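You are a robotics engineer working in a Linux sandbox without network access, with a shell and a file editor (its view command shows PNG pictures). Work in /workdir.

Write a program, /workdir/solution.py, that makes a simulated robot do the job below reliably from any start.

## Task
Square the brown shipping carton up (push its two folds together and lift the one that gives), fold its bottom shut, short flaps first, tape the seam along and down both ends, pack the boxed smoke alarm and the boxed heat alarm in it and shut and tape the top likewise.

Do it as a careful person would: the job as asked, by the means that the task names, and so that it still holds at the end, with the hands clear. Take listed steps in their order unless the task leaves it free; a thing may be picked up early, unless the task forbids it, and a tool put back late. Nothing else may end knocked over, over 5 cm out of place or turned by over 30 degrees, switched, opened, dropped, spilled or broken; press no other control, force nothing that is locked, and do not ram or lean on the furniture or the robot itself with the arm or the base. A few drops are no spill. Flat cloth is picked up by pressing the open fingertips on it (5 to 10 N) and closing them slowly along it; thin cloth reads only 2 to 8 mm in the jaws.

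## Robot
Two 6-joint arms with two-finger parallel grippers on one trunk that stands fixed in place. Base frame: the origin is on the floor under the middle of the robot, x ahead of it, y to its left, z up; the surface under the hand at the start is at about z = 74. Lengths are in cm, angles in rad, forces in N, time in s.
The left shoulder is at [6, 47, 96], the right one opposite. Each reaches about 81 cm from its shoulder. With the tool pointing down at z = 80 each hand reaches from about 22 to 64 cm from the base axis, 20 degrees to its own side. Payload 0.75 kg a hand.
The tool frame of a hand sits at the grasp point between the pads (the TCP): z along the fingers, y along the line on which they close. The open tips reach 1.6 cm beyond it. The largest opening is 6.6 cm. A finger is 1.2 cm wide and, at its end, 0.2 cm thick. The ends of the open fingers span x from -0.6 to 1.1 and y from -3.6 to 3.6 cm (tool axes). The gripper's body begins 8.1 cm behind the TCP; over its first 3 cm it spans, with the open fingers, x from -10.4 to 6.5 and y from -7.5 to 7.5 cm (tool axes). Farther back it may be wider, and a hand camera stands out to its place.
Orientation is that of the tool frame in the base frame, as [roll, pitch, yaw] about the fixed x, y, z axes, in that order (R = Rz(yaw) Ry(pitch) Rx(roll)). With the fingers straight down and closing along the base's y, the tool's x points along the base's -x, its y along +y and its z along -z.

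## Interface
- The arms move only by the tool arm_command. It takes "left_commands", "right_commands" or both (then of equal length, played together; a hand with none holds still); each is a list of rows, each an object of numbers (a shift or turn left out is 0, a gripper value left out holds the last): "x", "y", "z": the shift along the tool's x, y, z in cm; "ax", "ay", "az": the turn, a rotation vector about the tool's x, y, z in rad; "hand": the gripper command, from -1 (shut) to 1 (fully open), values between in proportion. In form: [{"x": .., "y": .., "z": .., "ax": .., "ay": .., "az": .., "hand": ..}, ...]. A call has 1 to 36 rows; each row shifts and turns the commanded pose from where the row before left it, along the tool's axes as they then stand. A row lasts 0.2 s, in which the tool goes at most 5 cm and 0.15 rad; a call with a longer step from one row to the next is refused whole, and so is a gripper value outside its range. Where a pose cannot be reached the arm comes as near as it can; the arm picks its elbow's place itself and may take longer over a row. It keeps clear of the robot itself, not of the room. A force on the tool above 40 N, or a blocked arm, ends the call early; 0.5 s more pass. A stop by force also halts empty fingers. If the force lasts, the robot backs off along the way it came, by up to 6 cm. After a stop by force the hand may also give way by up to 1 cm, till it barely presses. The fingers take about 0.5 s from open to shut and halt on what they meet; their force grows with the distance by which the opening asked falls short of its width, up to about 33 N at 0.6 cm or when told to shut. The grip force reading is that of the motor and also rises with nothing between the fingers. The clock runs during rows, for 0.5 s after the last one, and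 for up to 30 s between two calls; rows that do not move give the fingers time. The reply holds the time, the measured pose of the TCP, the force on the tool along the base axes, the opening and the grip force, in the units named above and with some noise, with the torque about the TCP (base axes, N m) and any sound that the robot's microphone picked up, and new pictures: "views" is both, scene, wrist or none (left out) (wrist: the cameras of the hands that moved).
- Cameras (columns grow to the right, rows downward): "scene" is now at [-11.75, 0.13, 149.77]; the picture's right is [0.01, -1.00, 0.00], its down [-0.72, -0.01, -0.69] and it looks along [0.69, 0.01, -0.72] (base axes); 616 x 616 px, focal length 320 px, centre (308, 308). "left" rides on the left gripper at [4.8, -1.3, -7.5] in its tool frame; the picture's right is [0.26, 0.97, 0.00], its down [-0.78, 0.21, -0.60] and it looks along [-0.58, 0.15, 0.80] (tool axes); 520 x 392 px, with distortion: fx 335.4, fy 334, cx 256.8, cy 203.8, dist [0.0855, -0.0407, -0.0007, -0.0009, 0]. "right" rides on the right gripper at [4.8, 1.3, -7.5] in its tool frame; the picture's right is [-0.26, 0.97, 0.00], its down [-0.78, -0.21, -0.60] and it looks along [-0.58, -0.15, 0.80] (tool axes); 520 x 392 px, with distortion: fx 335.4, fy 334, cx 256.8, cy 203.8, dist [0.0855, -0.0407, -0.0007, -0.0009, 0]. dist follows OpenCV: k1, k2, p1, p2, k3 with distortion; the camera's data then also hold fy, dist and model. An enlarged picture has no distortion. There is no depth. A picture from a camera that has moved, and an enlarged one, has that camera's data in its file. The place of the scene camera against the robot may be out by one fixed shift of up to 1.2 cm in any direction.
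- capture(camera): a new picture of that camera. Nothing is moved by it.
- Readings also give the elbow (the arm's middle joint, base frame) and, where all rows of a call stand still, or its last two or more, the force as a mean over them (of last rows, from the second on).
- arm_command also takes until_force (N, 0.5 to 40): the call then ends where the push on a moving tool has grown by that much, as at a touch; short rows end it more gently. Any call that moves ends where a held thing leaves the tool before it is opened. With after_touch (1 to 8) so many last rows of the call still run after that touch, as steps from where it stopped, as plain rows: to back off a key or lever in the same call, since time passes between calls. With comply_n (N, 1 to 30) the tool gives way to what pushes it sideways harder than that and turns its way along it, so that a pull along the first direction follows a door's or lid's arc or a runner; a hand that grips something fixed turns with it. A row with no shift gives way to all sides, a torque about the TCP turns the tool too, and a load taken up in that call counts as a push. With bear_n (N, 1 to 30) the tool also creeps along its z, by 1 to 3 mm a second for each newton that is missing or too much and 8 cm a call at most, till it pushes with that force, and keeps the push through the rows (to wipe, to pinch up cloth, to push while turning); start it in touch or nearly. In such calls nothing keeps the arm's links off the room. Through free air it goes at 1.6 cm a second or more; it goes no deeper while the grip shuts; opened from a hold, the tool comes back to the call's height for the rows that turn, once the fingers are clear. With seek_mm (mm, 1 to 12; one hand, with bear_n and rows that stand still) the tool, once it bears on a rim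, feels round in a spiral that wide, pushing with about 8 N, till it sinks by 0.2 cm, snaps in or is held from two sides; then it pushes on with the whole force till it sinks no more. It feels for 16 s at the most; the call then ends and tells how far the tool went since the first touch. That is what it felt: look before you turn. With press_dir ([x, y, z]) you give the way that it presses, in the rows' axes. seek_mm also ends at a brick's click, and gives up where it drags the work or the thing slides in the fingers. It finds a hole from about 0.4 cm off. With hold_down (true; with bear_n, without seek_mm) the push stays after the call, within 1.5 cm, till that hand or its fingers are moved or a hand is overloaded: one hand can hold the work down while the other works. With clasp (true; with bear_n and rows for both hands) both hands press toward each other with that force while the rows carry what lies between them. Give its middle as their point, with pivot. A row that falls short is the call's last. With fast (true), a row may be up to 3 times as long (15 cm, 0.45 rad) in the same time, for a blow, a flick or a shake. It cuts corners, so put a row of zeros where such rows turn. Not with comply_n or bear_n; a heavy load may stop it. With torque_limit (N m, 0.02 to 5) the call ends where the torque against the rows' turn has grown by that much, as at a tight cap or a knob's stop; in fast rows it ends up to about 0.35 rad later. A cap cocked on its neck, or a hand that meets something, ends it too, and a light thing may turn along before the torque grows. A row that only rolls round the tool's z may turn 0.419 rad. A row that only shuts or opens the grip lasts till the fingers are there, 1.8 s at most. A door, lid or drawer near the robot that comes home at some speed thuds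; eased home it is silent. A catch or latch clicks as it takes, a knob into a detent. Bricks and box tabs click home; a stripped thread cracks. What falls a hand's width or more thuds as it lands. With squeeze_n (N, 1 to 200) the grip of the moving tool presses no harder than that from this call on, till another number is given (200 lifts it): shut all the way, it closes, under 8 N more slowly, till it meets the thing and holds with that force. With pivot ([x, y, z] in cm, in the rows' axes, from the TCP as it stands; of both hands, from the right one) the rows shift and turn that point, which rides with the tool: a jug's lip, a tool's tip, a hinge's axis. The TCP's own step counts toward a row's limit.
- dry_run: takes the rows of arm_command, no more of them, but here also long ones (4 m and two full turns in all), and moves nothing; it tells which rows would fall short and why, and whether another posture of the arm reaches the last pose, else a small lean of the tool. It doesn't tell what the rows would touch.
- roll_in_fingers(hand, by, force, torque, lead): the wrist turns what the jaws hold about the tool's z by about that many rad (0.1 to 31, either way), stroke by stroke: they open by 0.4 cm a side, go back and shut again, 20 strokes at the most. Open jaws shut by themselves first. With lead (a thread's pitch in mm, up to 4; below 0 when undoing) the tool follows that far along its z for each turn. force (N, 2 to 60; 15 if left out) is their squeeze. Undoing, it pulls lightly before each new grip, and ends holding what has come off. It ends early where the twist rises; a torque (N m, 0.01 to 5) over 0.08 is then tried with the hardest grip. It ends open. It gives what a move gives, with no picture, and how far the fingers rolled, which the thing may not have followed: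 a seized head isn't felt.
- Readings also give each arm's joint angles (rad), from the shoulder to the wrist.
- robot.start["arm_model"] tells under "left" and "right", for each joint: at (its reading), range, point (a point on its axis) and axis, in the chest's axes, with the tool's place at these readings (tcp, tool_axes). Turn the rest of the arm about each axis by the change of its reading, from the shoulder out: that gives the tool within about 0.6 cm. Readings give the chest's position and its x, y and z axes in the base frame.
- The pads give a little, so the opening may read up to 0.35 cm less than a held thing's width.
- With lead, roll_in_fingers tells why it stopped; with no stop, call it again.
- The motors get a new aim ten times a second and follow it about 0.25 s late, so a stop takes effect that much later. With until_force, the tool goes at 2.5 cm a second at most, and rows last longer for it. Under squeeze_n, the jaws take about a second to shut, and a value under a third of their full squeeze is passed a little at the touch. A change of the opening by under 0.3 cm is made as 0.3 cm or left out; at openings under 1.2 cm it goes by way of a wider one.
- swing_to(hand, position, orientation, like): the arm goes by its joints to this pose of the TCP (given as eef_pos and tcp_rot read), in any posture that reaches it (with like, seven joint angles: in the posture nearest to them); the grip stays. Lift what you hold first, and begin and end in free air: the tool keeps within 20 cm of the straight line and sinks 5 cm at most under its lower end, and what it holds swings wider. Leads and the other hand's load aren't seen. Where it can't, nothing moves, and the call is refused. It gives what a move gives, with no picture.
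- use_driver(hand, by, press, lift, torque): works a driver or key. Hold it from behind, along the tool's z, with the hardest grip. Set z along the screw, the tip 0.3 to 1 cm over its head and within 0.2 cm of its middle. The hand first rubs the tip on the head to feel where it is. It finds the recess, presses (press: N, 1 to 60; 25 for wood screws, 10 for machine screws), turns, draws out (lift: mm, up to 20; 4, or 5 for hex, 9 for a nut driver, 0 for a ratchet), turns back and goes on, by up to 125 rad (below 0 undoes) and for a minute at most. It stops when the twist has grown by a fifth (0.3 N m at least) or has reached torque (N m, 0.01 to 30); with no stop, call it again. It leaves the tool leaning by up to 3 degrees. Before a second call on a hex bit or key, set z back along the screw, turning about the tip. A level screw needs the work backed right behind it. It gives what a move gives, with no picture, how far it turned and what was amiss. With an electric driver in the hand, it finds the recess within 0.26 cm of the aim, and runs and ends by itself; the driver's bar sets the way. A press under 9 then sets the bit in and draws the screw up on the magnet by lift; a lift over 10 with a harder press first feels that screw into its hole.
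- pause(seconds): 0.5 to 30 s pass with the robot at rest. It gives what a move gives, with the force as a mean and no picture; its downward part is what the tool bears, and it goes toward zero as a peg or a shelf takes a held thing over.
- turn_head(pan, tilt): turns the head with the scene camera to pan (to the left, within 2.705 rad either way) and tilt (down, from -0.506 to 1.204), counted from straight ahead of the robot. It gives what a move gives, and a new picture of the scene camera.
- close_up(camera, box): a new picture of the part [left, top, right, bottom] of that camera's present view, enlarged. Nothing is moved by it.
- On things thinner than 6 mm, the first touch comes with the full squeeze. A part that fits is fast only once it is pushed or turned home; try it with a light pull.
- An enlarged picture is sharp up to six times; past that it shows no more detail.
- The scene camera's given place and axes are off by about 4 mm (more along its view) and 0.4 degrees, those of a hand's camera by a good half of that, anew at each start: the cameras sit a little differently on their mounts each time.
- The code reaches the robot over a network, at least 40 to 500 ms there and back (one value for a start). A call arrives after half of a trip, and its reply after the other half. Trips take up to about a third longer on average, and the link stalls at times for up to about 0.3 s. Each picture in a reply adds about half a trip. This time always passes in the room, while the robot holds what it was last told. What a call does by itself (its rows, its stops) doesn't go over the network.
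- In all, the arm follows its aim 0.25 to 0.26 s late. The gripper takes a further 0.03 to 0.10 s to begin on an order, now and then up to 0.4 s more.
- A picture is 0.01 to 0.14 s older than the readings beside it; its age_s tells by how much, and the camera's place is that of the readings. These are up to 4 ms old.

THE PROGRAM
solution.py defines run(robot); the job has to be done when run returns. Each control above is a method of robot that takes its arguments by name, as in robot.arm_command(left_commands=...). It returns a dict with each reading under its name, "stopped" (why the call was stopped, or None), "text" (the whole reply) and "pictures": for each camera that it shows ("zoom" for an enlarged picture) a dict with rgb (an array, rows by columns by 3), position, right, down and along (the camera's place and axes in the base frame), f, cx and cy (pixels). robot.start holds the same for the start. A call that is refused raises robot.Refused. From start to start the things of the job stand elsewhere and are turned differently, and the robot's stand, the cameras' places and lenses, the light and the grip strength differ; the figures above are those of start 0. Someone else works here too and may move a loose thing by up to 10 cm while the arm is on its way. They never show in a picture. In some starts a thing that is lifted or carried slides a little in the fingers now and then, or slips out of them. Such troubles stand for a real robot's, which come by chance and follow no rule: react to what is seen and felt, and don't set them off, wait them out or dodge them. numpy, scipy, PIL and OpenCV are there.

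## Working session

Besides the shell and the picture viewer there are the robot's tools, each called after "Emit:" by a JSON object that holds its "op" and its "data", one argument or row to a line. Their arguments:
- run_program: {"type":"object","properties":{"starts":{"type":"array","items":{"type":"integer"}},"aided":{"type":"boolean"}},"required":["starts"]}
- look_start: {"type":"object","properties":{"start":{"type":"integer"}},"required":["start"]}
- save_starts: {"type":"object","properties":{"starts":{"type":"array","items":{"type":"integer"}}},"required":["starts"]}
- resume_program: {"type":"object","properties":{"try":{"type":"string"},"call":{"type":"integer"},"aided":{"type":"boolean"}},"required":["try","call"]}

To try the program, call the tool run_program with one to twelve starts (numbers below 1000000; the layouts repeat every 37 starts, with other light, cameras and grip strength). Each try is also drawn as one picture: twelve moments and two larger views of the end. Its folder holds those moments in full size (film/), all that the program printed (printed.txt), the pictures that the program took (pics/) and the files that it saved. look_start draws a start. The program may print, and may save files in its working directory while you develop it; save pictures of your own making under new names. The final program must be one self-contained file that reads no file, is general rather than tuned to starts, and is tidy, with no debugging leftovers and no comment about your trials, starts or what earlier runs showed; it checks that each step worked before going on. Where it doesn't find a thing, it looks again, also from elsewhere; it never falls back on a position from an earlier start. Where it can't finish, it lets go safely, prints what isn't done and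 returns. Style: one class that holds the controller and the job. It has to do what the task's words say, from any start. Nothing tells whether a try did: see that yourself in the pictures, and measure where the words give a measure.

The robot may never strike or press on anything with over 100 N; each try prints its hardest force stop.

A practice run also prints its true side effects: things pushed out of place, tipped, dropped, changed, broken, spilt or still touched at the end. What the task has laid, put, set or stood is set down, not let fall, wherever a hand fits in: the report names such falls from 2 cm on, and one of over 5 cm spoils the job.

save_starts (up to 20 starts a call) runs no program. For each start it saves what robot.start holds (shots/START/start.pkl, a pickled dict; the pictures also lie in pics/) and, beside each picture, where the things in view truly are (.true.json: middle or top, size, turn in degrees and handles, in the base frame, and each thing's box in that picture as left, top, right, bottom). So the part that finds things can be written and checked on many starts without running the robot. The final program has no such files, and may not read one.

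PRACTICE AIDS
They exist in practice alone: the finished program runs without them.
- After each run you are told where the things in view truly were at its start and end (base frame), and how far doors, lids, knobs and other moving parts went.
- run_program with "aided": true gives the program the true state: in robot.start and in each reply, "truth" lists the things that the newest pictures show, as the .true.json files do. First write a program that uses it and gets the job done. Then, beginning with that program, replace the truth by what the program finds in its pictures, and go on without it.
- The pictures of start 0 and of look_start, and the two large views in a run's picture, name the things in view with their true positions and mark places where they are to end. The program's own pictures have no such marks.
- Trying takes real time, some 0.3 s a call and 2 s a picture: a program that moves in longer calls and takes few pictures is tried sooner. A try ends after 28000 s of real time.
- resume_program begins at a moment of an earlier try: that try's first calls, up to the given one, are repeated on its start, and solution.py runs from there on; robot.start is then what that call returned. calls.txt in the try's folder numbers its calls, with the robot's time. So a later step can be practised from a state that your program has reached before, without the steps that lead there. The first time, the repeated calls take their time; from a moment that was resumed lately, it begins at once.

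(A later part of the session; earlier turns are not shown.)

```bash
cd /workdir; cat src/a_head.py src/b_things.py src/c_motion.py
```

```text
"""Erects a flat shipping carton, tapes its bottom, packs two boxed alarms and tapes its top.

Lengths are in cm, forces in N and angles in degrees, except for joint angles (rad).
A carton's frame has y along the seam, z up, and its origin in the middle of the
opening that faces up, level with the hinges of the short flaps.
"""
import re
from itertools import product
from typing import NamedTuple, Optional

import cv2
import numpy as np
from scipy.optimize import least_squares, minimize
from scipy.spatial.transform import Rotation

SIDE = {"left": 1, "right": -1}
OTHER = {"left": "right", "right": "left"}
UP = np.array([0.0, 0.0, 1.0])
DOWN = np.diag([-1.0, 1.0, -1.0])  # fingers down, closing along y


class Trouble(Exception):
    """A step of the job did not work."""


class Stopped(Trouble):
    """The robot ended a move early."""


def vec(*values):
    return np.array(values, float)


def unit(v):
    return v / np.linalg.norm(v)


def turn(rotvec):
    return Rotation.from_rotvec(rotvec).as_matrix()


def rotvec(rot):
    return Rotation.from_matrix(rot).as_rotvec()


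def rx(angle):
    return turn([np.radians(angle), 0, 0])


def ry(angle):
    return turn([0, np.radians(angle), 0])


def rz(angle):
    return turn([0, 0, np.radians(angle)])


def sin(angle):
    return np.sin(np.radians(angle))


def cos(angle):
    return np.cos(np.radians(angle))


def wrap(angle, period=360):
    return (angle + period / 2) % period - period / 2


class Place(NamedTuple):
    """An upright frame."""
    origin: np.ndarray
    yaw: float

    @property
    def rot(self):
        return rz(self.yaw)

    def at(self, x, y, z):
        return self.origin + self.rot @ vec(x, y, z)

    def local(self, point):
        return (point - self.origin) @ self.rot

    def raised(self, height):
        return Place(self.origin + height * UP, self.yaw)

    def toward(self, other, share):
        return Place(self.origin + share * (other.origin - self.origin),
                     self.yaw + share * (other.yaw - self.yaw))

    def distance(self, other):
        return np.linalg.norm((other.origin - self.origin)[:2])


# ---------------------------------------------------------------------------- the arms

SHOULDER = {"left": vec(6, 47, 96), "right": vec(6, -47, 96)}
JOINT_SIGN = {"left": vec(-1, 1, 1, -1, 1, -1), "right": np.ones(6)}
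JOINT_LOW = vec(-3.054, -1.815, 0.035, -3.054, 0.1, -3.054)  # the wrist bends one way only
JOINT_HIGH = vec(3.054, 1.221, 3.106, 3.054, 2.199, 3.054)
UPPER_ARM, FOREARM, HAND = vec(5.96, 0, 30), 30.0, 19.98
STIFFNESS = vec(74, 270, 280, 74, 160, 11)  # N m / rad
FRICTION = vec(2.8, 0.6, 7.1, 3.8, 4.5, 2.6) / 1000  # rad by which a moving joint trails
SHOULDER_FRICTION = 0.029  # more of it, per metre that the hand reaches out
SAG = 9.2  # weight of the hand that the controller does not make up for
OPEN = 6.6


def forward(hand, q):
    """TCP position, tool axes and Jacobian (m, rad) at the joint angles q."""
    upper = turn([0, 0, q[0]]) @ turn([0, q[1], 0])
    lower = upper @ turn([0, q[2], 0])
    rolled = lower @ turn([0, 0, q[3]])
    rot = rolled @ turn([0, q[4], 0]) @ turn([0, 0, q[5]])
    elbow = SHOULDER[hand] + upper @ UPPER_ARM
    wrist = elbow + FOREARM * lower[:, 2]
    tcp = wrist + HAND * rot[:, 2]
    axes = np.array([UP, upper[:, 1], upper[:, 1], lower[:, 2], rolled[:, 1], rot[:, 2]])
    pivots = np.array([SHOULDER[hand]] * 2 + [elbow] + [wrist] * 3)
    return tcp, rot, np.vstack([np.cross(axes, tcp - pivots).T / 100, axes.T])


def inverse(hand, pos, rot):
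    """Joint angles for a pose; out of reach, the arm is stretched toward it."""
    wrist = pos - HAND * rot[:, 2] - SHOULDER[hand]
    upper, offset = np.linalg.norm(UPPER_ARM), np.arctan2(UPPER_ARM[0], UPPER_ARM[2])
    bend = np.arccos(np.clip((wrist @ wrist - upper ** 2 - FOREARM ** 2) / (2 * upper * FOREARM), -1, 1))
    waist = np.arctan2(wrist[1], wrist[0])
    shoulder = (np.arctan2(np.hypot(*wrist[:2]), wrist[2]) - offset
                - np.arctan2(FOREARM * np.sin(bend), upper + FOREARM * np.cos(bend)))
    rest = (turn([0, 0, waist]) @ turn([0, shoulder + bend + offset, 0])).T @ rot
    return vec(waist, shoulder, bend + offset, np.arctan2(rest[1, 2], rest[0, 2]),
               np.arccos(np.clip(rest[2, 2], -1, 1)), np.arctan2(rest[2, 1], -rest[2, 0]))


class Aim(NamedTuple):
    """A pose of the TCP, the opening, and the force and torque (N m) to exert there."""
    pos: np.ndarray
    rot: np.ndarray
    jaw: Optional[float] = None
    wrench: np.ndarray = np.zeros(6)

    @classmethod
    def touching(cls, point, rot, tip, jaw=None, force=(0, 0, 0)):
        """Puts the tool's point `tip` at `point` and pushes there with `force`."""
        lever = rot @ tip
        return cls(point - lever, rot, jaw, np.r_[force, np.cross(lever, force) / 100])

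    def shifted(self, shift):
        return self._replace(pos=self.pos + shift)

    def slack(self):
        return self._replace(wrench=np.zeros(6))

    def toward(self, other, share):
        return Aim(self.pos + share * (other.pos - self.pos),
                   self.rot @ turn(share * rotvec(self.rot.T @ other.rot)), other.jaw,
                   self.wrench + share * (other.wrench - self.wrench))

    def steps_to(self, other, shift, angle):
        """How many rows it takes to the other aim, with the push changing gently, too."""
        return max(1, int(np.ceil(max(np.linalg.norm(other.pos - self.pos) / shift,
                                      np.linalg.norm(rotvec(self.rot.T @ other.rot)) / angle,
                                      np.linalg.norm((other.wrench - self.wrench)[:3]) / 4))))


def offset_pose(hand, pose, offset):
    """Where the tool is if the joints stand that far from those of the pose."""
    return Aim(*forward(hand, inverse(hand, pose.pos, pose.rot) + offset)[:2])


def joint_margin(hand, aims):
    """How far (rad) the arm keeps from its limits and from being stretched along these aims."""
    q = np.array([inverse(hand, aim.pos, aim.rot) for aim in aims])
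    if len(q) > 1 and np.abs(np.diff(q, axis=0)).max() > np.pi:
        return -1.0
    return min((q - JOINT_LOW).min(), (JOINT_HIGH - q).min(), q[:, 2].min() - 0.3)


def hand_outline(jaw):
    """Points on the outside of the gripper, in its tool frame."""
    points = []
    for share in np.linspace(0, 1, 5):
        half, thick, z = 0.6 + 2.3 * share, 0.2 + 2.5 * share, 1.6 - 6.2 * share
        points += [(x * half, y * (jaw / 2 + t), z) for x in (-1, 1) for y in (-1, 1) for t in (0, thick)]
    for xs, ys, zs in (((-2, 2), (-7.5, -4, 0, 4, 7.5), (-7.3, -9.8)), ((2, 6.3), (-2.5, 2.5), (-6.8, -9)),
                       ((-11.5, -8, -4), (-2.7, 2.7), (-9.7, -13.8)), ((-4, 3), (-3.5, 3.5), (-16, -23))):
        points += [(x, y, z) for x in xs for y in ys for z in zs]
    return np.array(points, float)


def leaning(hand, lean, roll=0, forward_lean=0):
    """Tool axes that lean toward the hand's own side; at roll 0 they close along x, camera below."""
    side = SIDE[hand]
    return ry(forward_lean) @ rx(-side * lean) @ rz(-side * (90 + roll)) @ DOWN


# ---------------------------------------------------------------------------- the things

TABLE, DECK = 74.0, 83.3  # the deck is the plate that carries the arms
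BOARD = 0.35
LENGTH, WIDTH, HEIGHT, FLAP = 24.0, 17.0, 12.6, 8.6  # of the carton, inside
END, FLANK = LENGTH / 2 + BOARD, WIDTH / 2 + BOARD  # outer faces, from its middle
FLAT = LENGTH + WIDTH
TUBE = HEIGHT + 2 * FLAP - 0.2
HINGES = {"bottom": TABLE + 20.85, "top": TABLE + 12.43}  # of the short flaps, with that end up
BOX = vec(10.4, 5.2, 10.4)
BOX_WEIGHT, GUN_WEIGHT = 1.7, 4.0
BOXES = {"smoke alarm": "red", "heat alarm": "blue"}

# The gun's frame: x from the handle to the roller, z along the roller; it travels toward -y.
GUN_LEVEL = TABLE + 2.9
GUN_GRIP, GUN_ROLLER = vec(-4.2, -1.69, -0.2), vec(14.3, -5.15, 0.1)
GUN_GIVE = 0.2  # cm by which the roller yields to each newton, unseen by the joints
GUN_TAKEN = ry(-45) @ DOWN @ rz(180)  # the tool's axes as it takes the gun ...
GUN_CARRIED = ry(-50) @ DOWN @ rz(180)  # ... and once the gun has sagged against the palm

TIP = vec(0, 0, 1.6)
UPPER_CORNER, LOWER_CORNER = vec(-0.6, 0, 1.6), vec(0.6, 0, 1.6)  # of a leaning hand's tips


def clearance(points, place, size):
    """Distance of points from a cuboid that stands on `place`."""
    outside = np.abs(place.local(points) - size[2] / 2 * UP) - size / 2
    return (np.linalg.norm(np.maximum(outside, 0), axis=1) + np.minimum(outside.max(axis=1), 0)).min()


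class CartonPacker:
    """The controller of both arms, and the job."""

    def __init__(self, robot):
        self.robot = robot
        self.reply = robot.start
        self.aim, self.commanded, self.loaded, self.heading, self.trim = {}, {}, {}, {}, {}
        self.jaw = {hand: None for hand in SIDE}
        self.correction = np.zeros(6)  # of the scene camera: a shift and a turn
        self.offset = {hand: np.zeros(6) for hand in SIDE}  # of the joints, from what they read
        self.table_tint = np.zeros(3)
        self.overview = None
        self.gripping = None  # the hand that has a box or the gun
        self.carton = None
        self.gun_rest = None
        for hand in SIDE:
            self.restart_from(hand, self.reading(hand))

    # ------------------------------------------------------------------------ motion

    def reading(self, hand):
        rot = Rotation.from_euler("xyz", self.reply[hand + "_tcp_rot"]).as_matrix()
        return Aim(np.array(self.reply[hand + "_eef_pos"], float), rot)

    def measured(self, hand):
        return offset_pose(hand, self.reading(hand), self.offset[hand])

    def tool_point(self, hand, tip):
        pose = self.measured(hand)
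        return pose.pos + pose.rot @ tip

    def miss(self, hand):
        """How far the hand reads off its aim."""
        return self.measured(hand).pos - self.aim[hand].pos

    def opening(self, hand):
        return self.reply[hand + "_gripper_width"]

    def restart_from(self, hand, pose):
        self.commanded[hand], self.aim[hand] = pose, offset_pose(hand, pose, self.offset[hand])
        self.loaded[hand] = inverse(hand, pose.pos, pose.rot) + self.offset[hand]
        self.heading[hand], self.trim[hand] = np.zeros(6), np.zeros(6)

    def command_for(self, hand, aim):
        """The pose to command so that the soft, sticky joints come to rest at the aim."""
        q = inverse(hand, aim.pos, aim.rot)
        pos, rot, jacobian = forward(hand, q)
        if np.linalg.norm(pos - aim.pos) > 1.5:
            raise Trouble(f"the {hand} hand cannot reach {aim.pos.round()}")
        lever = jacobian.T @ np.r_[UP, np.cross(-0.1 * rot[:, 2], UP)]
        loaded = q + (jacobian.T @ aim.wrench + SAG * lever) / STIFFNESS
        self.heading[hand] = np.clip(self.heading[hand] + (loaded - self.loaded[hand]) / 0.002, -1, 1)
        self.loaded[hand] = loaded
        friction = FRICTION + SHOULDER_FRICTION * abs(lever[1]) * np.eye(6)[1]
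        q = loaded + friction * self.heading[hand] + self.trim[hand] - self.offset[hand]
        low = JOINT_LOW + vec(0, 0, 0.22, 0, -0.1, 0)
        return Aim(*forward(hand, np.clip(q, low + 0.01, JOINT_HIGH - 0.01))[:2], aim.jaw)

    def play(self, steps):
        """Runs one row per aim; `steps` has a list of equal length for each moving hand."""
        hands = list(steps)
        poses, sources = [[self.commanded[hand] for hand in hands]], []
        for index, aims in enumerate(zip(*steps.values())):
            before, after = poses[-1], [self.command_for(hand, aim) for hand, aim in zip(hands, aims)]
            parts = max(a.steps_to(b, 4.9, 0.145) for a, b in zip(before, after))
            poses += [[a.toward(b, (i + 1) / parts) for a, b in zip(before, after)] for i in range(parts)]
            sources += [index] * parts
        for first in range(0, len(sources), 36):
            chunk = poses[first:first + 37]
            self.reply = self.robot.arm_command(**{
                hand + "_commands": [self.row(hand, a[i], b[i]) for a, b in zip(chunk, chunk[1:])]
                for i, hand in enumerate(hands)})
            if self.reply["stopped"] or "out of reach" in self.reply["text"]:
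                row = re.search(r"row (\d+)", self.reply["stopped"] or "")
                done = sources[min(first + int(row.group(1)), len(sources) - 1)] if row else 0
                rest = {hand: aims[done:] for hand, aims in steps.items()}
                return self.after_stop(rest)
            self.commanded.update(zip(hands, chunk[-1]))
        self.aim.update({hand: aims[-1] for hand, aims in steps.items()})

    def after_stop(self, rest):
        """Goes on if the jaws merely lost touch with something that they were pushing."""
        reason, aims = self.reply["stopped"], dict(self.aim)
        for hand in SIDE if reason else rest:
            self.restart_from(hand, self.reading(hand))
            self.jaw[hand] = None
        if not reason or "left the tool" not in reason or (self.gripping and f"({self.gripping} hand)" in reason):
            raise Stopped(reason or "a pose was out of reach")
        count = len(next(iter(rest.values())))
        self.play({hand: rest.get(hand, [aims[hand]] * count) for hand in SIDE})

    def row(self, hand, before, after):
        values = np.r_[(after.pos - before.pos) @ before.rot, rotvec(before.rot.T @ after.rot)]
        row = dict(zip(("x", "y", "z", "ax", "ay", "az"), values.tolist()))
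        if after.jaw is not None and after.jaw != self.jaw[hand]:
            self.jaw[hand] = after.jaw
            row["hand"] = 2 * after.jaw / OPEN - 1
        return row

    def move(self, speed=3.0, **ways):
        """Takes hands in straight lines, side by side, through an aim or a list of aims each."""
        ways = {hand: [self.aim[hand]] + (way if isinstance(way, list) else [way]) for hand, way in ways.items()}
        steps = {hand: [] for hand in ways}
        for leg in range(1, min(map(len, ways.values()))):
            count = max(way[leg - 1].steps_to(way[leg], speed, 0.04 + 0.03 * speed) for way in ways.values())
            for hand, way in ways.items():
                steps[hand] += [way[leg - 1].toward(way[leg], (i + 1) / count) for i in range(count)]
        self.play(steps)

    def move_both(self, pairs, speed=3.0):
        self.move(speed, **{hand: [pair[hand] for pair in pairs] for hand in pairs[0]})

    def travel(self, **goals):
        """Takes hands by their joints to far poses, never lower than the line from start to goal."""
        ends = {hand: [inverse(hand, aim.pos, aim.rot) for aim in (self.aim[hand], goal)]
                for hand, goal in goals.items()}
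        count = 2 + int(max((np.abs(b - a) * vec(15, 13, 11, 8, 8, 7.5)).max() for a, b in ends.values()))
        outline, shares, steps = hand_outline(OPEN), np.linspace(0, 1, count + 1), {}
        for hand, (start, end) in ends.items():
            poses = [forward(hand, start + share * (end - start))[:2] for share in shares]
            lows = np.array([pos[2] + (outline @ rot[2]).min() for pos, rot in poses])
            lifts = np.maximum(lows[0] + shares * (lows[-1] - lows[0]) - lows, 0)
            steps[hand] = [self.aim[hand].toward(goals[hand], share)._replace(pos=pos + lift * UP, rot=rot)
                           for share, (pos, rot), lift in zip(shares, poses, lifts)][1:]
        self.play(steps)

    def settle(self, *hands, tolerance=0.15, tries=3):
        """Trims the commands until hands in free air read what they are aimed at."""
        for _ in range(tries):
            off = [hand for hand in hands if np.linalg.norm(self.miss(hand)) > tolerance]
            if not off:
                return
            for hand in off:
                aim, pose = self.aim[hand], self.measured(hand)
                error = inverse(hand, aim.pos, aim.rot) - inverse(hand, pose.pos, pose.rot)
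                self.trim[hand] = np.clip(self.trim[hand] + 0.8 * error, -0.04, 0.04)
                self.heading[hand] = np.where(np.abs(error) > 0.0015, np.sign(error), self.heading[hand])
            self.play({hand: [self.aim[hand]] for hand in off})

    def felt(self, hand):
        """The force on the hand beyond the one it is aimed to exert, judged by how its joints are bent."""
        aim, pose = self.aim[hand], self.measured(hand)
        q = inverse(hand, pose.pos, pose.rot)
        bent = q - inverse(hand, aim.pos, aim.rot)
        return np.linalg.lstsq(forward(hand, q)[2][:3].T / STIFFNESS[:, None], bent, rcond=None)[0]

    def touch_down(self, *hands):
        """Lowers hands until they rest on something, and aims them at where they rest."""
        for _ in range(16):
            free = [hand for hand in hands if self.felt(hand)[2] < 5 and self.miss(hand)[2] < 0.45]
            if not free:
                self.aim.update({hand: self.aim[hand].shifted(self.miss(hand)[2] * UP) for hand in hands})
                return
            self.move(0.11, **{hand: self.aim[hand].shifted(-0.2 * UP) for hand in free})
        raise Trouble("a hand found nothing to rest on")

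    def grip(self, hand):
        self.play({hand: [self.aim[hand]._replace(jaw=0)] * 3})
        self.gripping = hand

    def release(self, hand, jaw=OPEN):
        self.gripping = None
        self.play({hand: [self.aim[hand]._replace(jaw=jaw)] * 3})

    def lift(self, height, *hands):
        """Takes the push off and then raises hands straight up from where they are."""
        relaxed = {hand: self.aim[hand].slack()._replace(pos=self.measured(hand).pos) for hand in hands}
        self.move(2.0, **{hand: [aim, aim.shifted(height * UP)] for hand, aim in relaxed.items()})

    def anchor(self, hand):
        """Gives a hand in free air a commanded pose that is known exactly."""
        pose = self.reading(hand).shifted(UP)
        joints = np.insert(inverse(hand, pose.pos, pose.rot) * JOINT_SIGN[hand], 2, 0)
        self.reply = self.robot.swing_to(hand=hand, position=pose.pos.tolist(), like=joints.tolist(),
                                         orientation=Rotation.from_matrix(pose.rot).as_euler("xyz").tolist())
        self.restart_from(hand, pose)

    def go_home(self, *hands):
        for hand in hands:
            self.trim[hand] = np.zeros(6)
        self.travel(**{hand: Aim(vec(30, SIDE[hand] * 40, 112), leaning(hand, 20, -60)) for hand in hands})
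```

```bash
cd /workdir; cat src/b_vision.py src/d_see.py
```

```text
# ---------------------------------------------------------------------------- seeing
# A shape is a function of the camera's place in the thing's own frame. It gives, for each
# colour, the convex solids of that colour as sets of points.

def cuboid(xs, ys, zs):
    return np.array(list(product(xs, ys, zs)), float)


SHUT_FINGERS = np.vstack([cuboid((-0.35, 0.35), (-0.1, 0.1), [1.6]), cuboid((-1.5, 1.5), (-1.35, 1.35), [-1.5])])

SEEN_TIP = vec(0, 0, 1.25)  # where a picture shows them to end
CAMERA_PLAY = vec(0.8, 0.8, 0.8, 0.006, 0.006, 0.006)  # how far the camera may be off (cm, rad) ...
JOINT_PLAY = np.radians([0.5, 0.3, 0.4, 2, 2, 2])  # ... and the joints
# Where the fingertips are shown: x, distance to either side, z, lean and forward lean.
POSTURES = ((28, 30, 102, 0, 10), (26, 14, 94, 0, 25), (34, 12, 96, 0, 15), (36, 6, 92, 45, -5),
            (38, 8, 94, 50, -15), (26, 6, 98, 60, 20), (26, 26, 102, 60, 25), (38, 28, 92, 40, 35),
            (36, 30, 94, 35, -20), (26, 30, 102, 25, -10))


def box_shape(colour):
    x, y, z = BOX / vec(2, 2, 1)

    def shape(eye):
        sides = [cuboid([end], (-y, y), (0, z)) for end in (-x, x) if eye[0] / end > 1]
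        return {colour: [cuboid((-x, x), (-y, y), (z - 2.2, z))] + sides}
    return shape


def gun_shape(eye):
    handle = [(x, -1.69 + 1.2 * cos(a), 2.9 + 1.8 * sin(a)) for x in (-15.35, -2.2) for a in range(0, 360, 30)]
    roll = [(3.8 + 5.35 * cos(a), 0.92 + 5.35 * sin(a), z) for z in (0.5, 5.3) for a in range(0, 360, 15)]
    return {"red": [np.array(handle)], "roll": [np.array(roll)]}


def tube_shape(eye, angle=2.0):
    """The carton lying on a long wall, from its left fold, its short walls at that angle."""
    angle = np.clip(angle, 0, 135)
    wall, out = WIDTH * vec(cos(angle), sin(angle)), BOARD * vec(-sin(angle), cos(angle))
    left, right, lift = vec(0, BOARD), vec(LENGTH, BOARD), vec(0, BOARD)
    section = [left - lift, right - lift, right - out, right + wall - out,
               right + wall + lift, left + wall + lift, left + wall + out, left + out]
    return {"card": [np.array([(x, -across, z) for across, z in section for x in (-TUBE / 2, TUBE / 2)])]}


def flat_shape(eye):
    return {"card": [tube_shape(eye)["card"][0] + vec(0, FLAT / 2, 0)]}


def carton_shape(hinges, shut):
    def shape(eye):
        walls = cuboid((-FLANK, FLANK), (-END, END), (TABLE - hinges, BOARD))
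        flaps = cuboid((-FLANK, FLANK), (BOARD - END, END - BOARD), [1.5 * BOARD if shut else BOARD + FLAP])
        return {"card": [np.vstack([walls, flaps])]}
    return shape


def tints(rgb):
    """Brightness, redness and yellowness of each pixel; shadows change only the first."""
    red, green, blue = cv2.split(np.log(cv2.GaussianBlur(rgb.astype(np.float32), (0, 0), 0.9) + 4))
    return np.dstack([np.maximum(red, blue), red - green, green - blue])


class View:
    """A picture of the scene camera, whose place and axes are put right by `correction`."""

    def __init__(self, picture, correction, table_tint=np.zeros(3)):
        self.picture, self.tint = picture, tints(picture["rgb"]) - table_tint.astype(np.float32)
        self.correct(correction)
        light, red, yellow = cv2.split(self.tint)
        grey = np.clip(-5 * (red + yellow + 0.1), 0, 1) * (red > -0.35)
        doubt = 1 - grey * np.clip(0.1 - light, 0.6, 0.9)  # grey may be the robot, in front of the thing

        def evidence(excess):
            excess = np.clip(excess, -1, 1)
            return np.where(excess < 0, excess * doubt, excess)

        is_red, is_tape = (red - 0.6 * yellow - 0.3) / 0.15, np.minimum(yellow - 0.22, red - 0.15) / 0.06
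        self.evidence = {"card": evidence((red + 0.6 * yellow - 0.06) / 0.03), "red": evidence(is_red),
                         "blue": evidence((-red - 0.38) / 0.1), "tape": evidence(is_tape),
                         "roll": evidence(np.maximum(is_red, is_tape)), "dark": np.clip(np.minimum(-5 * (light + 0.95), 8 * (red + 0.4)), -1, 1)}

    def correct(self, correction):
        self.position = self.picture["position"] + correction[:3]
        self.axes = turn(correction[3:]) @ np.array([self.picture[axis] for axis in ("right", "down", "along")])

    def pixels(self, points):
        seen = (points - self.position) @ self.axes.T
        return self.picture["f"] * seen[..., :2] / seen[..., 2:] + vec(self.picture["cx"], self.picture["cy"])

    def scale(self, point):
        """Pixels to the centimetre at that point."""
        return self.picture["f"] / ((point - self.position) @ self.axes[2])

    def sample(self, layer, points):
        columns, rows = np.clip(self.pixels(points), 0, vec(*layer.shape[1::-1]) - 1).astype(int).T
        return layer[rows, columns]

    def mask(self, solids, corner, size):
        mask = np.zeros(size[::-1], np.uint8)
        for solid in solids:
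            outline = cv2.convexHull(np.round(16 * (self.pixels(solid) - corner - 0.5)).astype(np.int32))
            cv2.fillConvexPoly(mask, outline, 1, shift=4)
        return mask

    def cover(self, shape, place, *form):
        """The evidence within a shape's outline, in square centimetres and as a share of it."""
        total, area, rot = 0.0, 1.0, place.rot
        for colour, solids in shape(place.local(self.position), *form).items():
            layer, solids = self.evidence[colour], [place.origin + solid @ rot.T for solid in solids]
            pixels = self.pixels(np.vstack(solids))
            low = np.clip(pixels.min(axis=0).astype(int) - 1, 0, np.array(layer.shape[::-1]) - 1)
            high = np.clip(pixels.max(axis=0).astype(int) + 2, low + 1, layer.shape[::-1])
            mask = self.mask(solids, low, high - low)
            total += float((layer[low[1]:high[1], low[0]:high[0]] * mask).sum())
            area += cv2.countNonZero(mask)
        return total / self.scale(place.origin) ** 2, total / area

    def fit(self, shape, guess, *form):
        """The place near the guess and the form that cover the most evidence, and its share."""
        def posed(values):
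            return (Place(guess.at(*values[:2], 0), guess.yaw + 4 * values[2]), *(form + 4 * values[3:]))

        values = np.zeros(3 + len(form))
        for size in (2, -0.6, 0.3):
            simplex = values + size * np.eye(len(values) + 1, len(values), -1)
            values = minimize(lambda values: -self.cover(shape, *posed(values))[0], values, method="Nelder-Mead",
                              options={"initial_simplex": simplex, "xatol": 0.03, "fatol": 0.3}).x
        return (*posed(values), self.cover(shape, *posed(values))[1])

    def search(self, shape, spots, yaws):
        """The likeliest place of a shape whose first solid is over one of the spots."""
        colour, solids = next(iter(shape(UP).items()))
        middle = solids[0].mean(axis=0)
        layer = cv2.dilate(self.evidence[colour], np.ones((5, 5)))
        spots = spots[self.sample(layer, spots + middle[2] * UP) > 0.5]
        places = [Place(spot - rz(yaw) @ (middle * vec(1, 1, 0)), yaw) for spot in spots for yaw in yaws]
        places = sorted(places, key=lambda place: -self.cover(shape, place)[0])[:5]
        places = [self.fit(shape, place)[0] for place in places]
        return max(places, key=lambda place: self.cover(shape, place)[0], default=None)

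    def fingertips(self, pose):
        """The pixel at which the tips of a hand's shut fingers are seen, and how clearly."""
        tip = pose.pos + pose.rot @ TIP
        radius, reach = (int(size * self.scale(tip)) for size in (1.6, 3.5))
        corner = self.pixels(tip).astype(int) - radius
        disc = cv2.circle(np.zeros((2 * radius + 1,) * 2, np.float32), (radius, radius), radius, 1, -1)
        fingers = self.mask([pose.pos + SHUT_FINGERS @ pose.rot.T], corner, disc.shape)
        template = disc * (fingers - fingers[disc > 0].mean()).astype(np.float32)
        window = cv2.getRectSubPix(self.evidence["dark"], (2 * (radius + reach) + 1,) * 2,
                                   tuple(map(float, corner + radius)))
        _, match, _, found = cv2.minMaxLoc(cv2.matchTemplate(window, template, cv2.TM_CCORR))
        return self.pixels(tip) + found - reach, match / np.abs(template).sum()

    # ------------------------------------------------------------------------ looking

    def look(self, centre=None, size=0):
        """The scene, or so many centimetres all round a point of it."""
        if centre is None or self.overview is None:
            picture = self.robot.capture(camera="scene")["pictures"]["scene"]
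            self.overview = View(picture, self.correction, self.table_tint)
        if centre is None:
            return self.overview
        limit = vec(*self.overview.tint.shape[1::-1])
        half = min(size * self.overview.scale(centre), limit.min() / 2)
        middle = np.clip(self.overview.pixels(centre), half, limit - half)
        box = np.r_[middle - half, middle + half].astype(int).tolist()
        return View(self.robot.close_up(camera="scene", box=box)["pictures"]["zoom"], self.correction, self.table_tint)

    def look_at(self, shape, place):
        points = np.vstack(sum(shape(UP).values(), []))
        low, high = points.min(axis=0), points.max(axis=0)
        return self.look(place.at(*(low + high) / 2), np.linalg.norm(high - low) / 2 + 7)

    def face(self, pan=0.0, tilt=1.1):
        self.reply = self.robot.turn_head(pan=pan, tilt=tilt)
        self.overview = View(self.reply["pictures"]["scene"], self.correction, self.table_tint)

    def edge_on(self, hand, point, lean, forward_lean):
        """Shut fingertips at that point, turned so that the scene camera sees their sharp outline."""
        along = leaning(hand, lean, 0, forward_lean)[:, 2]
        closing = unit(np.cross(along, point - self.overview.position))
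        return Aim.touching(point, np.column_stack([np.cross(closing, along), closing, along]), TIP, 0)

    def sight_fingertips(self):
        """Shows the fingertips to the scene camera in many postures; gives the clear sightings."""
        sightings = []
        for x, spread, z, *leans in POSTURES:
            middle = vec(x, -8, z)
            self.travel(**{hand: self.edge_on(hand, middle + vec(0, side * spread, 0), *leans)
                           for hand, side in SIDE.items()})
            view = self.look(middle, spread + 8)
            for hand in SIDE:
                pixel, match = view.fingertips(self.reading(hand))
                self.note("tip", hand, self.tool_point(hand, TIP), (pixel - view.pixels(self.tool_point(hand, TIP))) / view.scale(middle), match)
                if match > 0.75:
                    sightings.append((hand, self.reading(hand), view, pixel))
        self.go_home(*SIDE)
        return sightings

    def calibrate(self):
        """Learns the table's colour, how the camera sits and how far the joints stand from what they read."""
        self.face()
        tint = self.overview.sample(self.overview.tint, cuboid(range(28, 54), range(-70, 10), [TABLE]))
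        tint = tint[tint[:, 2] > 0.6 * np.percentile(tint[:, 2], 60)]
        self.table_tint = np.median(tint[tint[:, 1] < np.percentile(tint[:, 1], 20) + 0.03], axis=0)

        def misses(values):
            self.correction = values[:6] * CAMERA_PLAY
            self.offset = dict(zip(SIDE, values[6:].reshape(2, 6) * JOINT_PLAY))
            for hand, reading, view, pixel in sightings:
                view.correct(self.correction)
                pose = offset_pose(hand, reading, self.offset[hand])
                tip = pose.pos + pose.rot @ SEEN_TIP
                yield (view.pixels(tip) - pixel) / view.scale(tip)

        def errors(values):
            spreads = np.ravel(list(misses(values))) / 0.12
            return np.r_[spreads / (1 + spreads ** 2 / 4) ** 0.25, values]

        sightings = []
        for _ in range(3):
            self.offset = {hand: np.zeros(6) for hand in SIDE}
            sightings += self.sight_fingertips()
            for limit in (1.0, 0.5, 0.5):
                values = least_squares(errors, np.zeros(18)).x
                sightings = [seen for seen, miss in zip(sightings, list(misses(values))) if np.hypot(*miss) < limit]
            self.note("calibrated", len(sightings), self.correction * np.repeat([1, 57.3], 3), *[57.3 * o for o in self.offset.values()], np.std(list(misses(values))))
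            if all(sum(seen[0] == hand for seen in sightings) >= 7 for hand in SIDE):
                self.overview = None
                return
        raise Trouble("the fingertips were not seen clearly")

    def find(self, name, shape, spots, yaws, guess=None):
        """Looks for a thing where it is expected, then all over, then with the head turned."""
        for gaze in ((), (), (0.35, 0.95), (-0.45, 0.95)):
            if gaze:
                self.face(*gaze)
            if guess is None:
                guess = self.look().search(shape, spots, yaws)
            place, share = None, 0
            if guess is not None:
                place, share = self.look_at(shape, guess).fit(shape, guess)
            if gaze:
                self.face()
            self.note("seen", name, place, share)
            if share > 0.3 and place.distance(guess) < 5:
                return place
            guess = None
        raise Trouble(f"the {name} was not found")

    def still_there(self, shape, place):
        """Whether a thing is where it was found, as far as a hand next to it lets that be seen."""
        view = self.look_at(shape, place)
        best = view.fit(shape, place)[0]
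        (area, share), (best_area, _) = view.cover(shape, place), view.cover(shape, best)
        self.note("still", place, best, area, best_area, share)
        return share > 0.05 and (best_area < 1.1 * area + 2 and best_area < area + 25 or best.distance(place) < 0.5)

    def find_box(self, name):
        spots = np.vstack([cuboid(range(-14, 18, 2), range(-24, 24, 2), [DECK]),
                           cuboid(range(20, 72, 2), range(-44, 42, 2), [TABLE])])
        return self.find(name, box_shape(BOXES[name]), spots, range(0, 180, 30))

    def find_gun(self):
        spots = cuboid(range(20, 64, 2), range(-80, -28, 2), [TABLE])
        return self.find("tape gun", gun_shape, spots, range(-180, 180, 20))

    def find_flat(self):
        spots = cuboid(range(24, 60, 4), range(-44, 16, 4), [TABLE])
        return self.find("flat carton", flat_shape, spots, range(-45, 46, 15))

    def find_tube(self, fold):
        """The left fold of the lying carton, and the angle of its short walls."""
        view = self.look(fold.at(0, -16, 6), 32)
        fits = [view.fit(tube_shape, fold, angle) for angle in (10, 40, 80)]
        fold, angle, share = max(fits, key=lambda fit: view.cover(tube_shape, *fit[:2])[0])
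        self.note("seen", "tube", fold, share, angle)
        return fold, np.clip(angle, 0, 135)

    def find_carton(self, end, shut):
        spots = cuboid(range(22, 60, 3), range(-36, 20, 3), [HINGES[end]])
        return self.find("carton", carton_shape(HINGES[end], shut), spots,
                         self.carton.yaw + np.arange(-45, 46, 15), self.carton._replace(
                             origin=np.r_[self.carton.origin[:2], HINGES[end]]))
```

```bash
cd /workdir; sed -n 1,270p src/e_job.py
```

```text
    # ------------------------------------------------------------------------ the boxes

    @staticmethod
    def on_box(place, grasp, height=0.0, jaw=0.0, weight=BOX_WEIGHT):
        """The aim for a grasp, which is given in the box's frame, with the box that high over the place."""
        return Aim(place.at(*grasp.pos) + height * UP, place.rot @ grasp.rot, jaw, np.r_[weight * UP, 0, 0, 0])

    def plan_parking(self, box, others, slot):
        """The hand, the grasp and the place in the slot with which a box is moved most easily."""
        outline, best = hand_outline(OPEN), None
        for hand, yaw, lean, tilt in product(SIDE, (0, 180), range(-50, 51, 10), (0, -8, 8)):
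            grasp = Aim(vec(0, 0, BOX[2] - 1.8), rz(yaw) @ rx(tilt) @ ry(lean) @ DOWN)
            aim = self.on_box(box, grasp)
            taking = joint_margin(hand, [aim, aim.shifted(12 * UP)])
            if taking < 0.1:
                continue
            points = aim.pos + outline @ aim.rot.T
            room = min([clearance(points, other, BOX) for other in others] + [points[:, 2].min() - TABLE])
            beyond = points[points[:, 2] < TABLE + 28, 0].max() - max(box.origin[0] + 4, 54)
            for place in (Place(slot, 90), Place(slot, -90)):
                margin = min(taking, joint_margin(hand, [self.on_box(place, grasp, h) for h in (0, 7)]))
                cost = (abs(lean) + 4 * abs(tilt) + 4 * max(beyond, 0) + 40 * max(1.5 - room, 0)
                        + 100 * max(0.4 - margin, 0))
                if margin > 0.1 and (best is None or cost < best[0]):
                    best = cost, hand, grasp, place
        if best is None:
            raise Trouble("a box is out of reach")
        return best[1:]

    def take_box(self, name, box, hand, grasp):
        """Grips the box; false if it is no longer there or was missed."""
        aim = self.on_box(box, grasp, 0, OPEN, 0)
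        self.travel(**{hand: aim.shifted(9 * UP)})
        self.move(**{hand: aim.shifted(6 * UP)})
        self.settle(hand)
        if self.still_there(box_shape(BOXES[name]), box):
            self.move(1.0, **{hand: aim})
            self.grip(hand)
            if self.holds_box(hand):
                return True
            self.release(hand)
        self.move(**{hand: aim.shifted(9 * UP)})
        return False

    def holds_box(self, hand):
        return abs(self.opening(hand) - BOX[1] + 0.2) < 0.6

    def set_down(self, hand, place, grasp):
        self.move(1.0, **{hand: self.on_box(place, grasp, 1.0)})
        self.settle(hand)
        self.move(0.5, **{hand: self.on_box(place, grasp, -0.3, weight=0)})
        self.release(hand)
        self.move(2.0, **{hand: self.on_box(place, grasp, 7, OPEN, 0)})

    def park_boxes(self):
        """Stands both boxes on the deck, out of the way of the work on the carton."""
        slots = [vec(-2, 0, DECK), vec(9, 0, DECK)]
        for _ in range(6):
            boxes = {name: self.find_box(name) for name in BOXES}
            waiting = sorted((box.origin[0], name) for name, box in boxes.items() if box.origin[2] < DECK - 1)
            if not waiting:
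                return
            name = waiting[0][1]
            box = boxes.pop(name)
            slot = max(slots, key=lambda slot: min(np.linalg.norm(slot - other.origin) for other in boxes.values()))
            hand, grasp, place = self.plan_parking(box, boxes.values(), slot)
            if self.take_box(name, box, hand, grasp):
                self.move(2.0, **{hand: self.on_box(box, grasp, 12)})
                self.travel(**{hand: self.on_box(place, grasp, 3)})
                if self.holds_box(hand):
                    self.set_down(hand, place, grasp)
            self.go_home(hand)
        raise Trouble("the boxes could not be set aside")

    def pack_box(self, name, along, grasp):
        """Stands a box in the carton, that far along the seam from its middle."""
        for _ in range(4):
            self.carton = self.find_carton("top", shut=False)
            box = self.find_box(name)
            box = Place(box.origin, wrap(box.yaw - 90, 180) + 90)
            if self.take_box(name, box, "right", grasp):
                entry, place = (Place(np.r_[self.carton.at(0, y, 0)[:2], TABLE + 2 * BOARD], self.carton.yaw + 90)
                                for y in (min(0.7 * along, 0), along))
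                self.move(2.0, right=self.on_box(box, grasp, 14))
                self.travel(right=self.on_box(entry, grasp, 22.7))
                if self.holds_box("right"):
                    self.move(1.5, right=[self.on_box(entry, grasp, 14), self.on_box(place, grasp, 12)])
                    self.settle("right")
                    self.note("over", self.tool_point("right", np.zeros(3)))
                    self.set_down("right", place, grasp)
                    self.move(right=self.on_box(entry, grasp, 18, OPEN, 0))
                    self.go_home("right")
                    return
            self.go_home("right")
        raise Trouble(f"the {name} could not be packed")

    def pack(self):
        first, second = sorted(BOXES, key=lambda name: -self.find_box(name).origin[0])
        self.pack_box(first, 5.7, Aim(vec(0, 0, BOX[2] - 1.5), rz(-90) @ leaning("right", 20)))
        self.pack_box(second, -5.7, Aim(vec(1.7, 0, BOX[2] - 1.5), rz(-90) @ leaning("right", 0)))

    # ------------------------------------------------------------------------ squaring up

    def drag_flat(self, flat, goal):
        """Slides the flat carton under the fingertips: of both hands, which turns it too, if both reach it."""
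        def pressing(hand, place, height=0.0, press=0.0):
            drag = 0.4 * unit(goal.at(*spots[hand]) - flat.at(*spots[hand]) + 0.01)
            return Aim.touching(place.at(*spots[hand]) + height * UP, place.rot @ leaning(hand, 30), LOWER_CORNER,
                                OPEN, press * (drag - UP))

        spots = {"left": (-2, 10, 1.3), "right": (-2, -12, 1.3)}
        reaching = [hand for hand in SIDE if joint_margin(hand, [pressing(hand, flat, h) for h in (0, 14)]) > 0.1]
        if len(reaching) < 2:
            spots = {hand: (-2, -1, 1.3) for hand in reaching}
        self.travel(**{hand: pressing(hand, flat, 14) for hand in spots})
        self.move(**{hand: pressing(hand, flat, 3) for hand in spots})
        if self.still_there(flat_shape, flat):
            self.move(0.5, **{hand: pressing(hand, flat, 0.5) for hand in spots})
            self.touch_down(*spots)
            level = {hand: self.aim[hand].pos[2] - pressing(hand, flat).pos[2] for hand in spots}
            self.move_both([{hand: pressing(hand, flat.toward(goal, share), level[hand], 9) for hand in spots}
                            for share in np.linspace(0, 1, 5)], 1.2)
        self.lift(16, *spots)
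        self.go_home(*spots)

    def lay_out(self):
        """Brings the flat carton to where both hands get at its folds."""
        self.gun_rest = self.find_gun()
        goal = Place(vec(38, max(-12, self.gun_rest.origin[1] + 37.5), TABLE), 0)
        for _ in range(7):
            flat = self.find_flat()
            if flat.distance(goal) < 2 and abs(flat.yaw) < 5:
                return
            self.drag_flat(flat, goal)
        raise Trouble("the flat carton could not be laid out")

    @staticmethod
    def at_fold(hand, fold, across, height, force=(0, 0, 0), lean=27):
        """Shut fingertips that far from the left fold and over the table."""
        return Aim.touching(fold.at(0, -across, height), fold.rot @ leaning(hand, lean), UPPER_CORNER, 0,
                            fold.rot @ vec(*force))

    def break_open(self, rise):
        """Pushes the folds together and lifts the right one; the tip meets it `rise` over the table."""
        flat = self.find_flat()
        fold = Place(flat.at(0, FLAT / 2, 0), flat.yaw)
        corner = 1.2 * sin(27)  # the upper corner of a tip that rests on the table

        def both(left, right):
            return {"left": self.at_fold("left", fold, *left), "right": self.at_fold("right", fold, *right)}

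        def tip(hand):
            return fold.local(self.tool_point(hand, UPPER_CORNER))

        self.travel(**both((-0.8, 16), (FLAT + 2, 16)))
        self.move(2.0, **both((-0.8, 1.3), (FLAT + 2, 1.3)))
        self.settle(*SIDE)
        if not self.still_there(flat_shape, flat):
            return None
        self.touch_down(*SIDE)
        stop, level = tip("left"), tip("right")[2] - corner
        height = level + rise
        for _ in range(4):
            self.move(0.6, right=[self.at_fold("right", fold, FLAT + gap, height) for gap in (2.5, 0.6)])
            error = tip("right")[2] - level - rise
            self.note("q approach", error)
            if abs(error) < 0.08:
                break
            height -= 0.8 * error
        folded = FLAT - stop[1]
        self.move(0.6, right=self.at_fold("right", fold, folded, height, (0, 2, 0)))
        self.move(**both((-stop[1], stop[2], (0, -10, -6)), (folded - 0.5, height, (0, 18, 0))))
        self.note("q pushed", stop, level, tip("left"), tip("right"))
        self.move(0.4, right=self.at_fold("right", fold, folded - 0.6, level + 3.2, (0, 18, 0)))
        self.note("lifted", fold.local(self.tool_point("left", UPPER_CORNER)), fold.local(self.tool_point("right", UPPER_CORNER)))
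        fold = Place(fold.at(0, stop[1], 0), fold.yaw)

        def swung(angle, radius, push=0):
            return both((0, stop[2], (0, -push / 2, -5)),
                        (LENGTH + radius * cos(angle), level + BOARD + radius * sin(angle), (0, push, 0),
                         min(45, 20 + 0.7 * angle)))

        self.move_both([swung(20, 17, 8), swung(35, 16.5), swung(50, 16.3), swung(60, 16.3)], 1.0)
        self.note("swung", fold.local(self.tool_point("right", UPPER_CORNER)))
        self.move(1.5, right=[self.at_fold("right", fold, LENGTH + r * cos(a), r * sin(a), lean=45)
                              for a, r in ((48, 17.5), (35, 17.5), (22, 17.8), (14, 19), (18, 22))])
        return fold

    @staticmethod
    def astride(fold, angle, back=0.0):
        """The right jaws astride the corner that was the right fold, with the walls at that angle."""
        jaw, lean = np.interp(angle, [55, 85], [2.8, OPEN]), np.interp(angle, [55, 88], [45, 60])
        outward = vec(sin(angle), -cos(angle))
        along, closing = vec(-sin(lean), -cos(lean)), vec(-cos(lean), sin(lean))
        corner = vec(LENGTH, BOARD) + WIDTH * vec(cos(angle), sin(angle))
        face = corner + BOARD * outward
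        if lean < 90 - angle:
            normal, offset = closing, closing @ face + jaw / 2
        else:
            normal, offset = outward, outward @ (face + closing * jaw / 2)
        tips = np.linalg.solve([vec(0, 1), normal], [corner[1] + BOARD - closing[1] * jaw / 2, offset])
        across, height = tips - back * along
        return Aim.touching(fold.at(0, -across, height), fold.rot @ rx(lean) @ DOWN, TIP, jaw)

    def bend_square(self, fold, angle):
        """Swings the walls well past upright, so that they spring back to it.

        Up to upright the left hand keeps the carton from sliding, then the right one by pressing on it.
        """
        def pressing(angle, press=0.0):
            across, height = LENGTH + WIDTH * cos(angle) - 3, WIDTH * sin(angle) + 2 * BOARD
            return Aim.touching(fold.at(0, -across, height), fold.rot @ rx(np.interp(angle, [88, 135], [60, 20])) @ DOWN,
                                vec(0, OPEN / 2, 1.6), OPEN, -press * UP)

        self.travel(right=self.astride(fold, angle, 9))
        self.move(1.0, right=self.astride(fold, angle))
        self.move(1.5, right=[self.astride(fold, a) for a in np.linspace(angle, 60, 8)[1:]])
        self.move(left=self.at_fold("left", fold, 0, 0.9, (0, 0, -5), 46))
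        self.move(1.0, right=[self.astride(fold, a) for a in range(64, 89, 4)])
        self.touch_down("right")
        shift = self.aim["right"].pos - pressing(88).pos
        self.note("upright", shift)
        self.move(right=pressing(88, 10).shifted(shift))
        self.move(left=[self.at_fold("left", fold, *point, lean=46) for point in ((-0.3, 1), (-4, 3), (-9, 25))])
        self.go_home("left")
        self.note("alone")
        self.move(1.5, right=[pressing(a, np.interp(a, [100, 120], [10, 4])).shifted(shift) for a in range(92, 138, 5)])
        self.note("bent")
        self.reply = self.robot.pause(seconds=3)
        self.move(1.5, right=[pressing(a, 2).shifted(shift) for a in range(132, 86, -5)])
        self.lift(8, "right")
        self.go_home("right")

    def square_up(self):
        self.lay_out()
        for rise in (0.78, 0.68, 0.86, 0.6, 0.78):
            fold = self.break_open(rise)
            self.lift(12, "right")
            if fold is not None:
                fold, angle = self.find_tube(fold)
                if angle > 6:
                    self.bend_square(fold, angle)
                    fold, angle = self.find_tube(fold)
                    if abs(angle - 90) > 15:
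                        raise Trouble("the carton did not stay square")
                    self.carton = Place(fold.at(0, -LENGTH / 2 - WIDTH / 2 * cos(angle), FLANK), fold.yaw)
                    return
            self.lift(16, "left")
            self.go_home(*SIDE)
            self.lay_out()
        raise Trouble("the carton did not open")

    # ------------------------------------------------------------------------ turning the carton

    def tumble(self, start, goal, pitches, jaw):
        """Clasps the end walls at `start`, pitches the carton about the seam's line and sets it at `goal`."""
        def clasp(place, pitch, gap=0.0, push=0.0):
            return {hand: Aim.touching(place.at(0, side * (END + gap), 0), place.rot @ ry(pitch) @ leaning(hand, 75, 180),
                                       UPPER_CORNER, jaw, place.rot @ vec(0, -side * push, 0.04 * push))
                    for hand, side in SIDE.items()}

        first, last = pitches
        aloft = Place(np.r_[goal.origin[:2], TABLE + 19.5], goal.yaw)
        self.travel(**clasp(start.raised(16), first, 5))
        self.move(2.0, **clasp(start, first, 3))
        self.settle(*SIDE)
        self.move_both([clasp(start, first), clasp(start, first, 0, 12), clasp(start.raised(3), first, 0, 12)], 1.0)
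        self.move_both([clasp(aloft, pitch, 0, 12) for pitch in np.linspace(first, last, 1 + abs(last - first) // 5)], 1.5)
        self.note("aloft")
```

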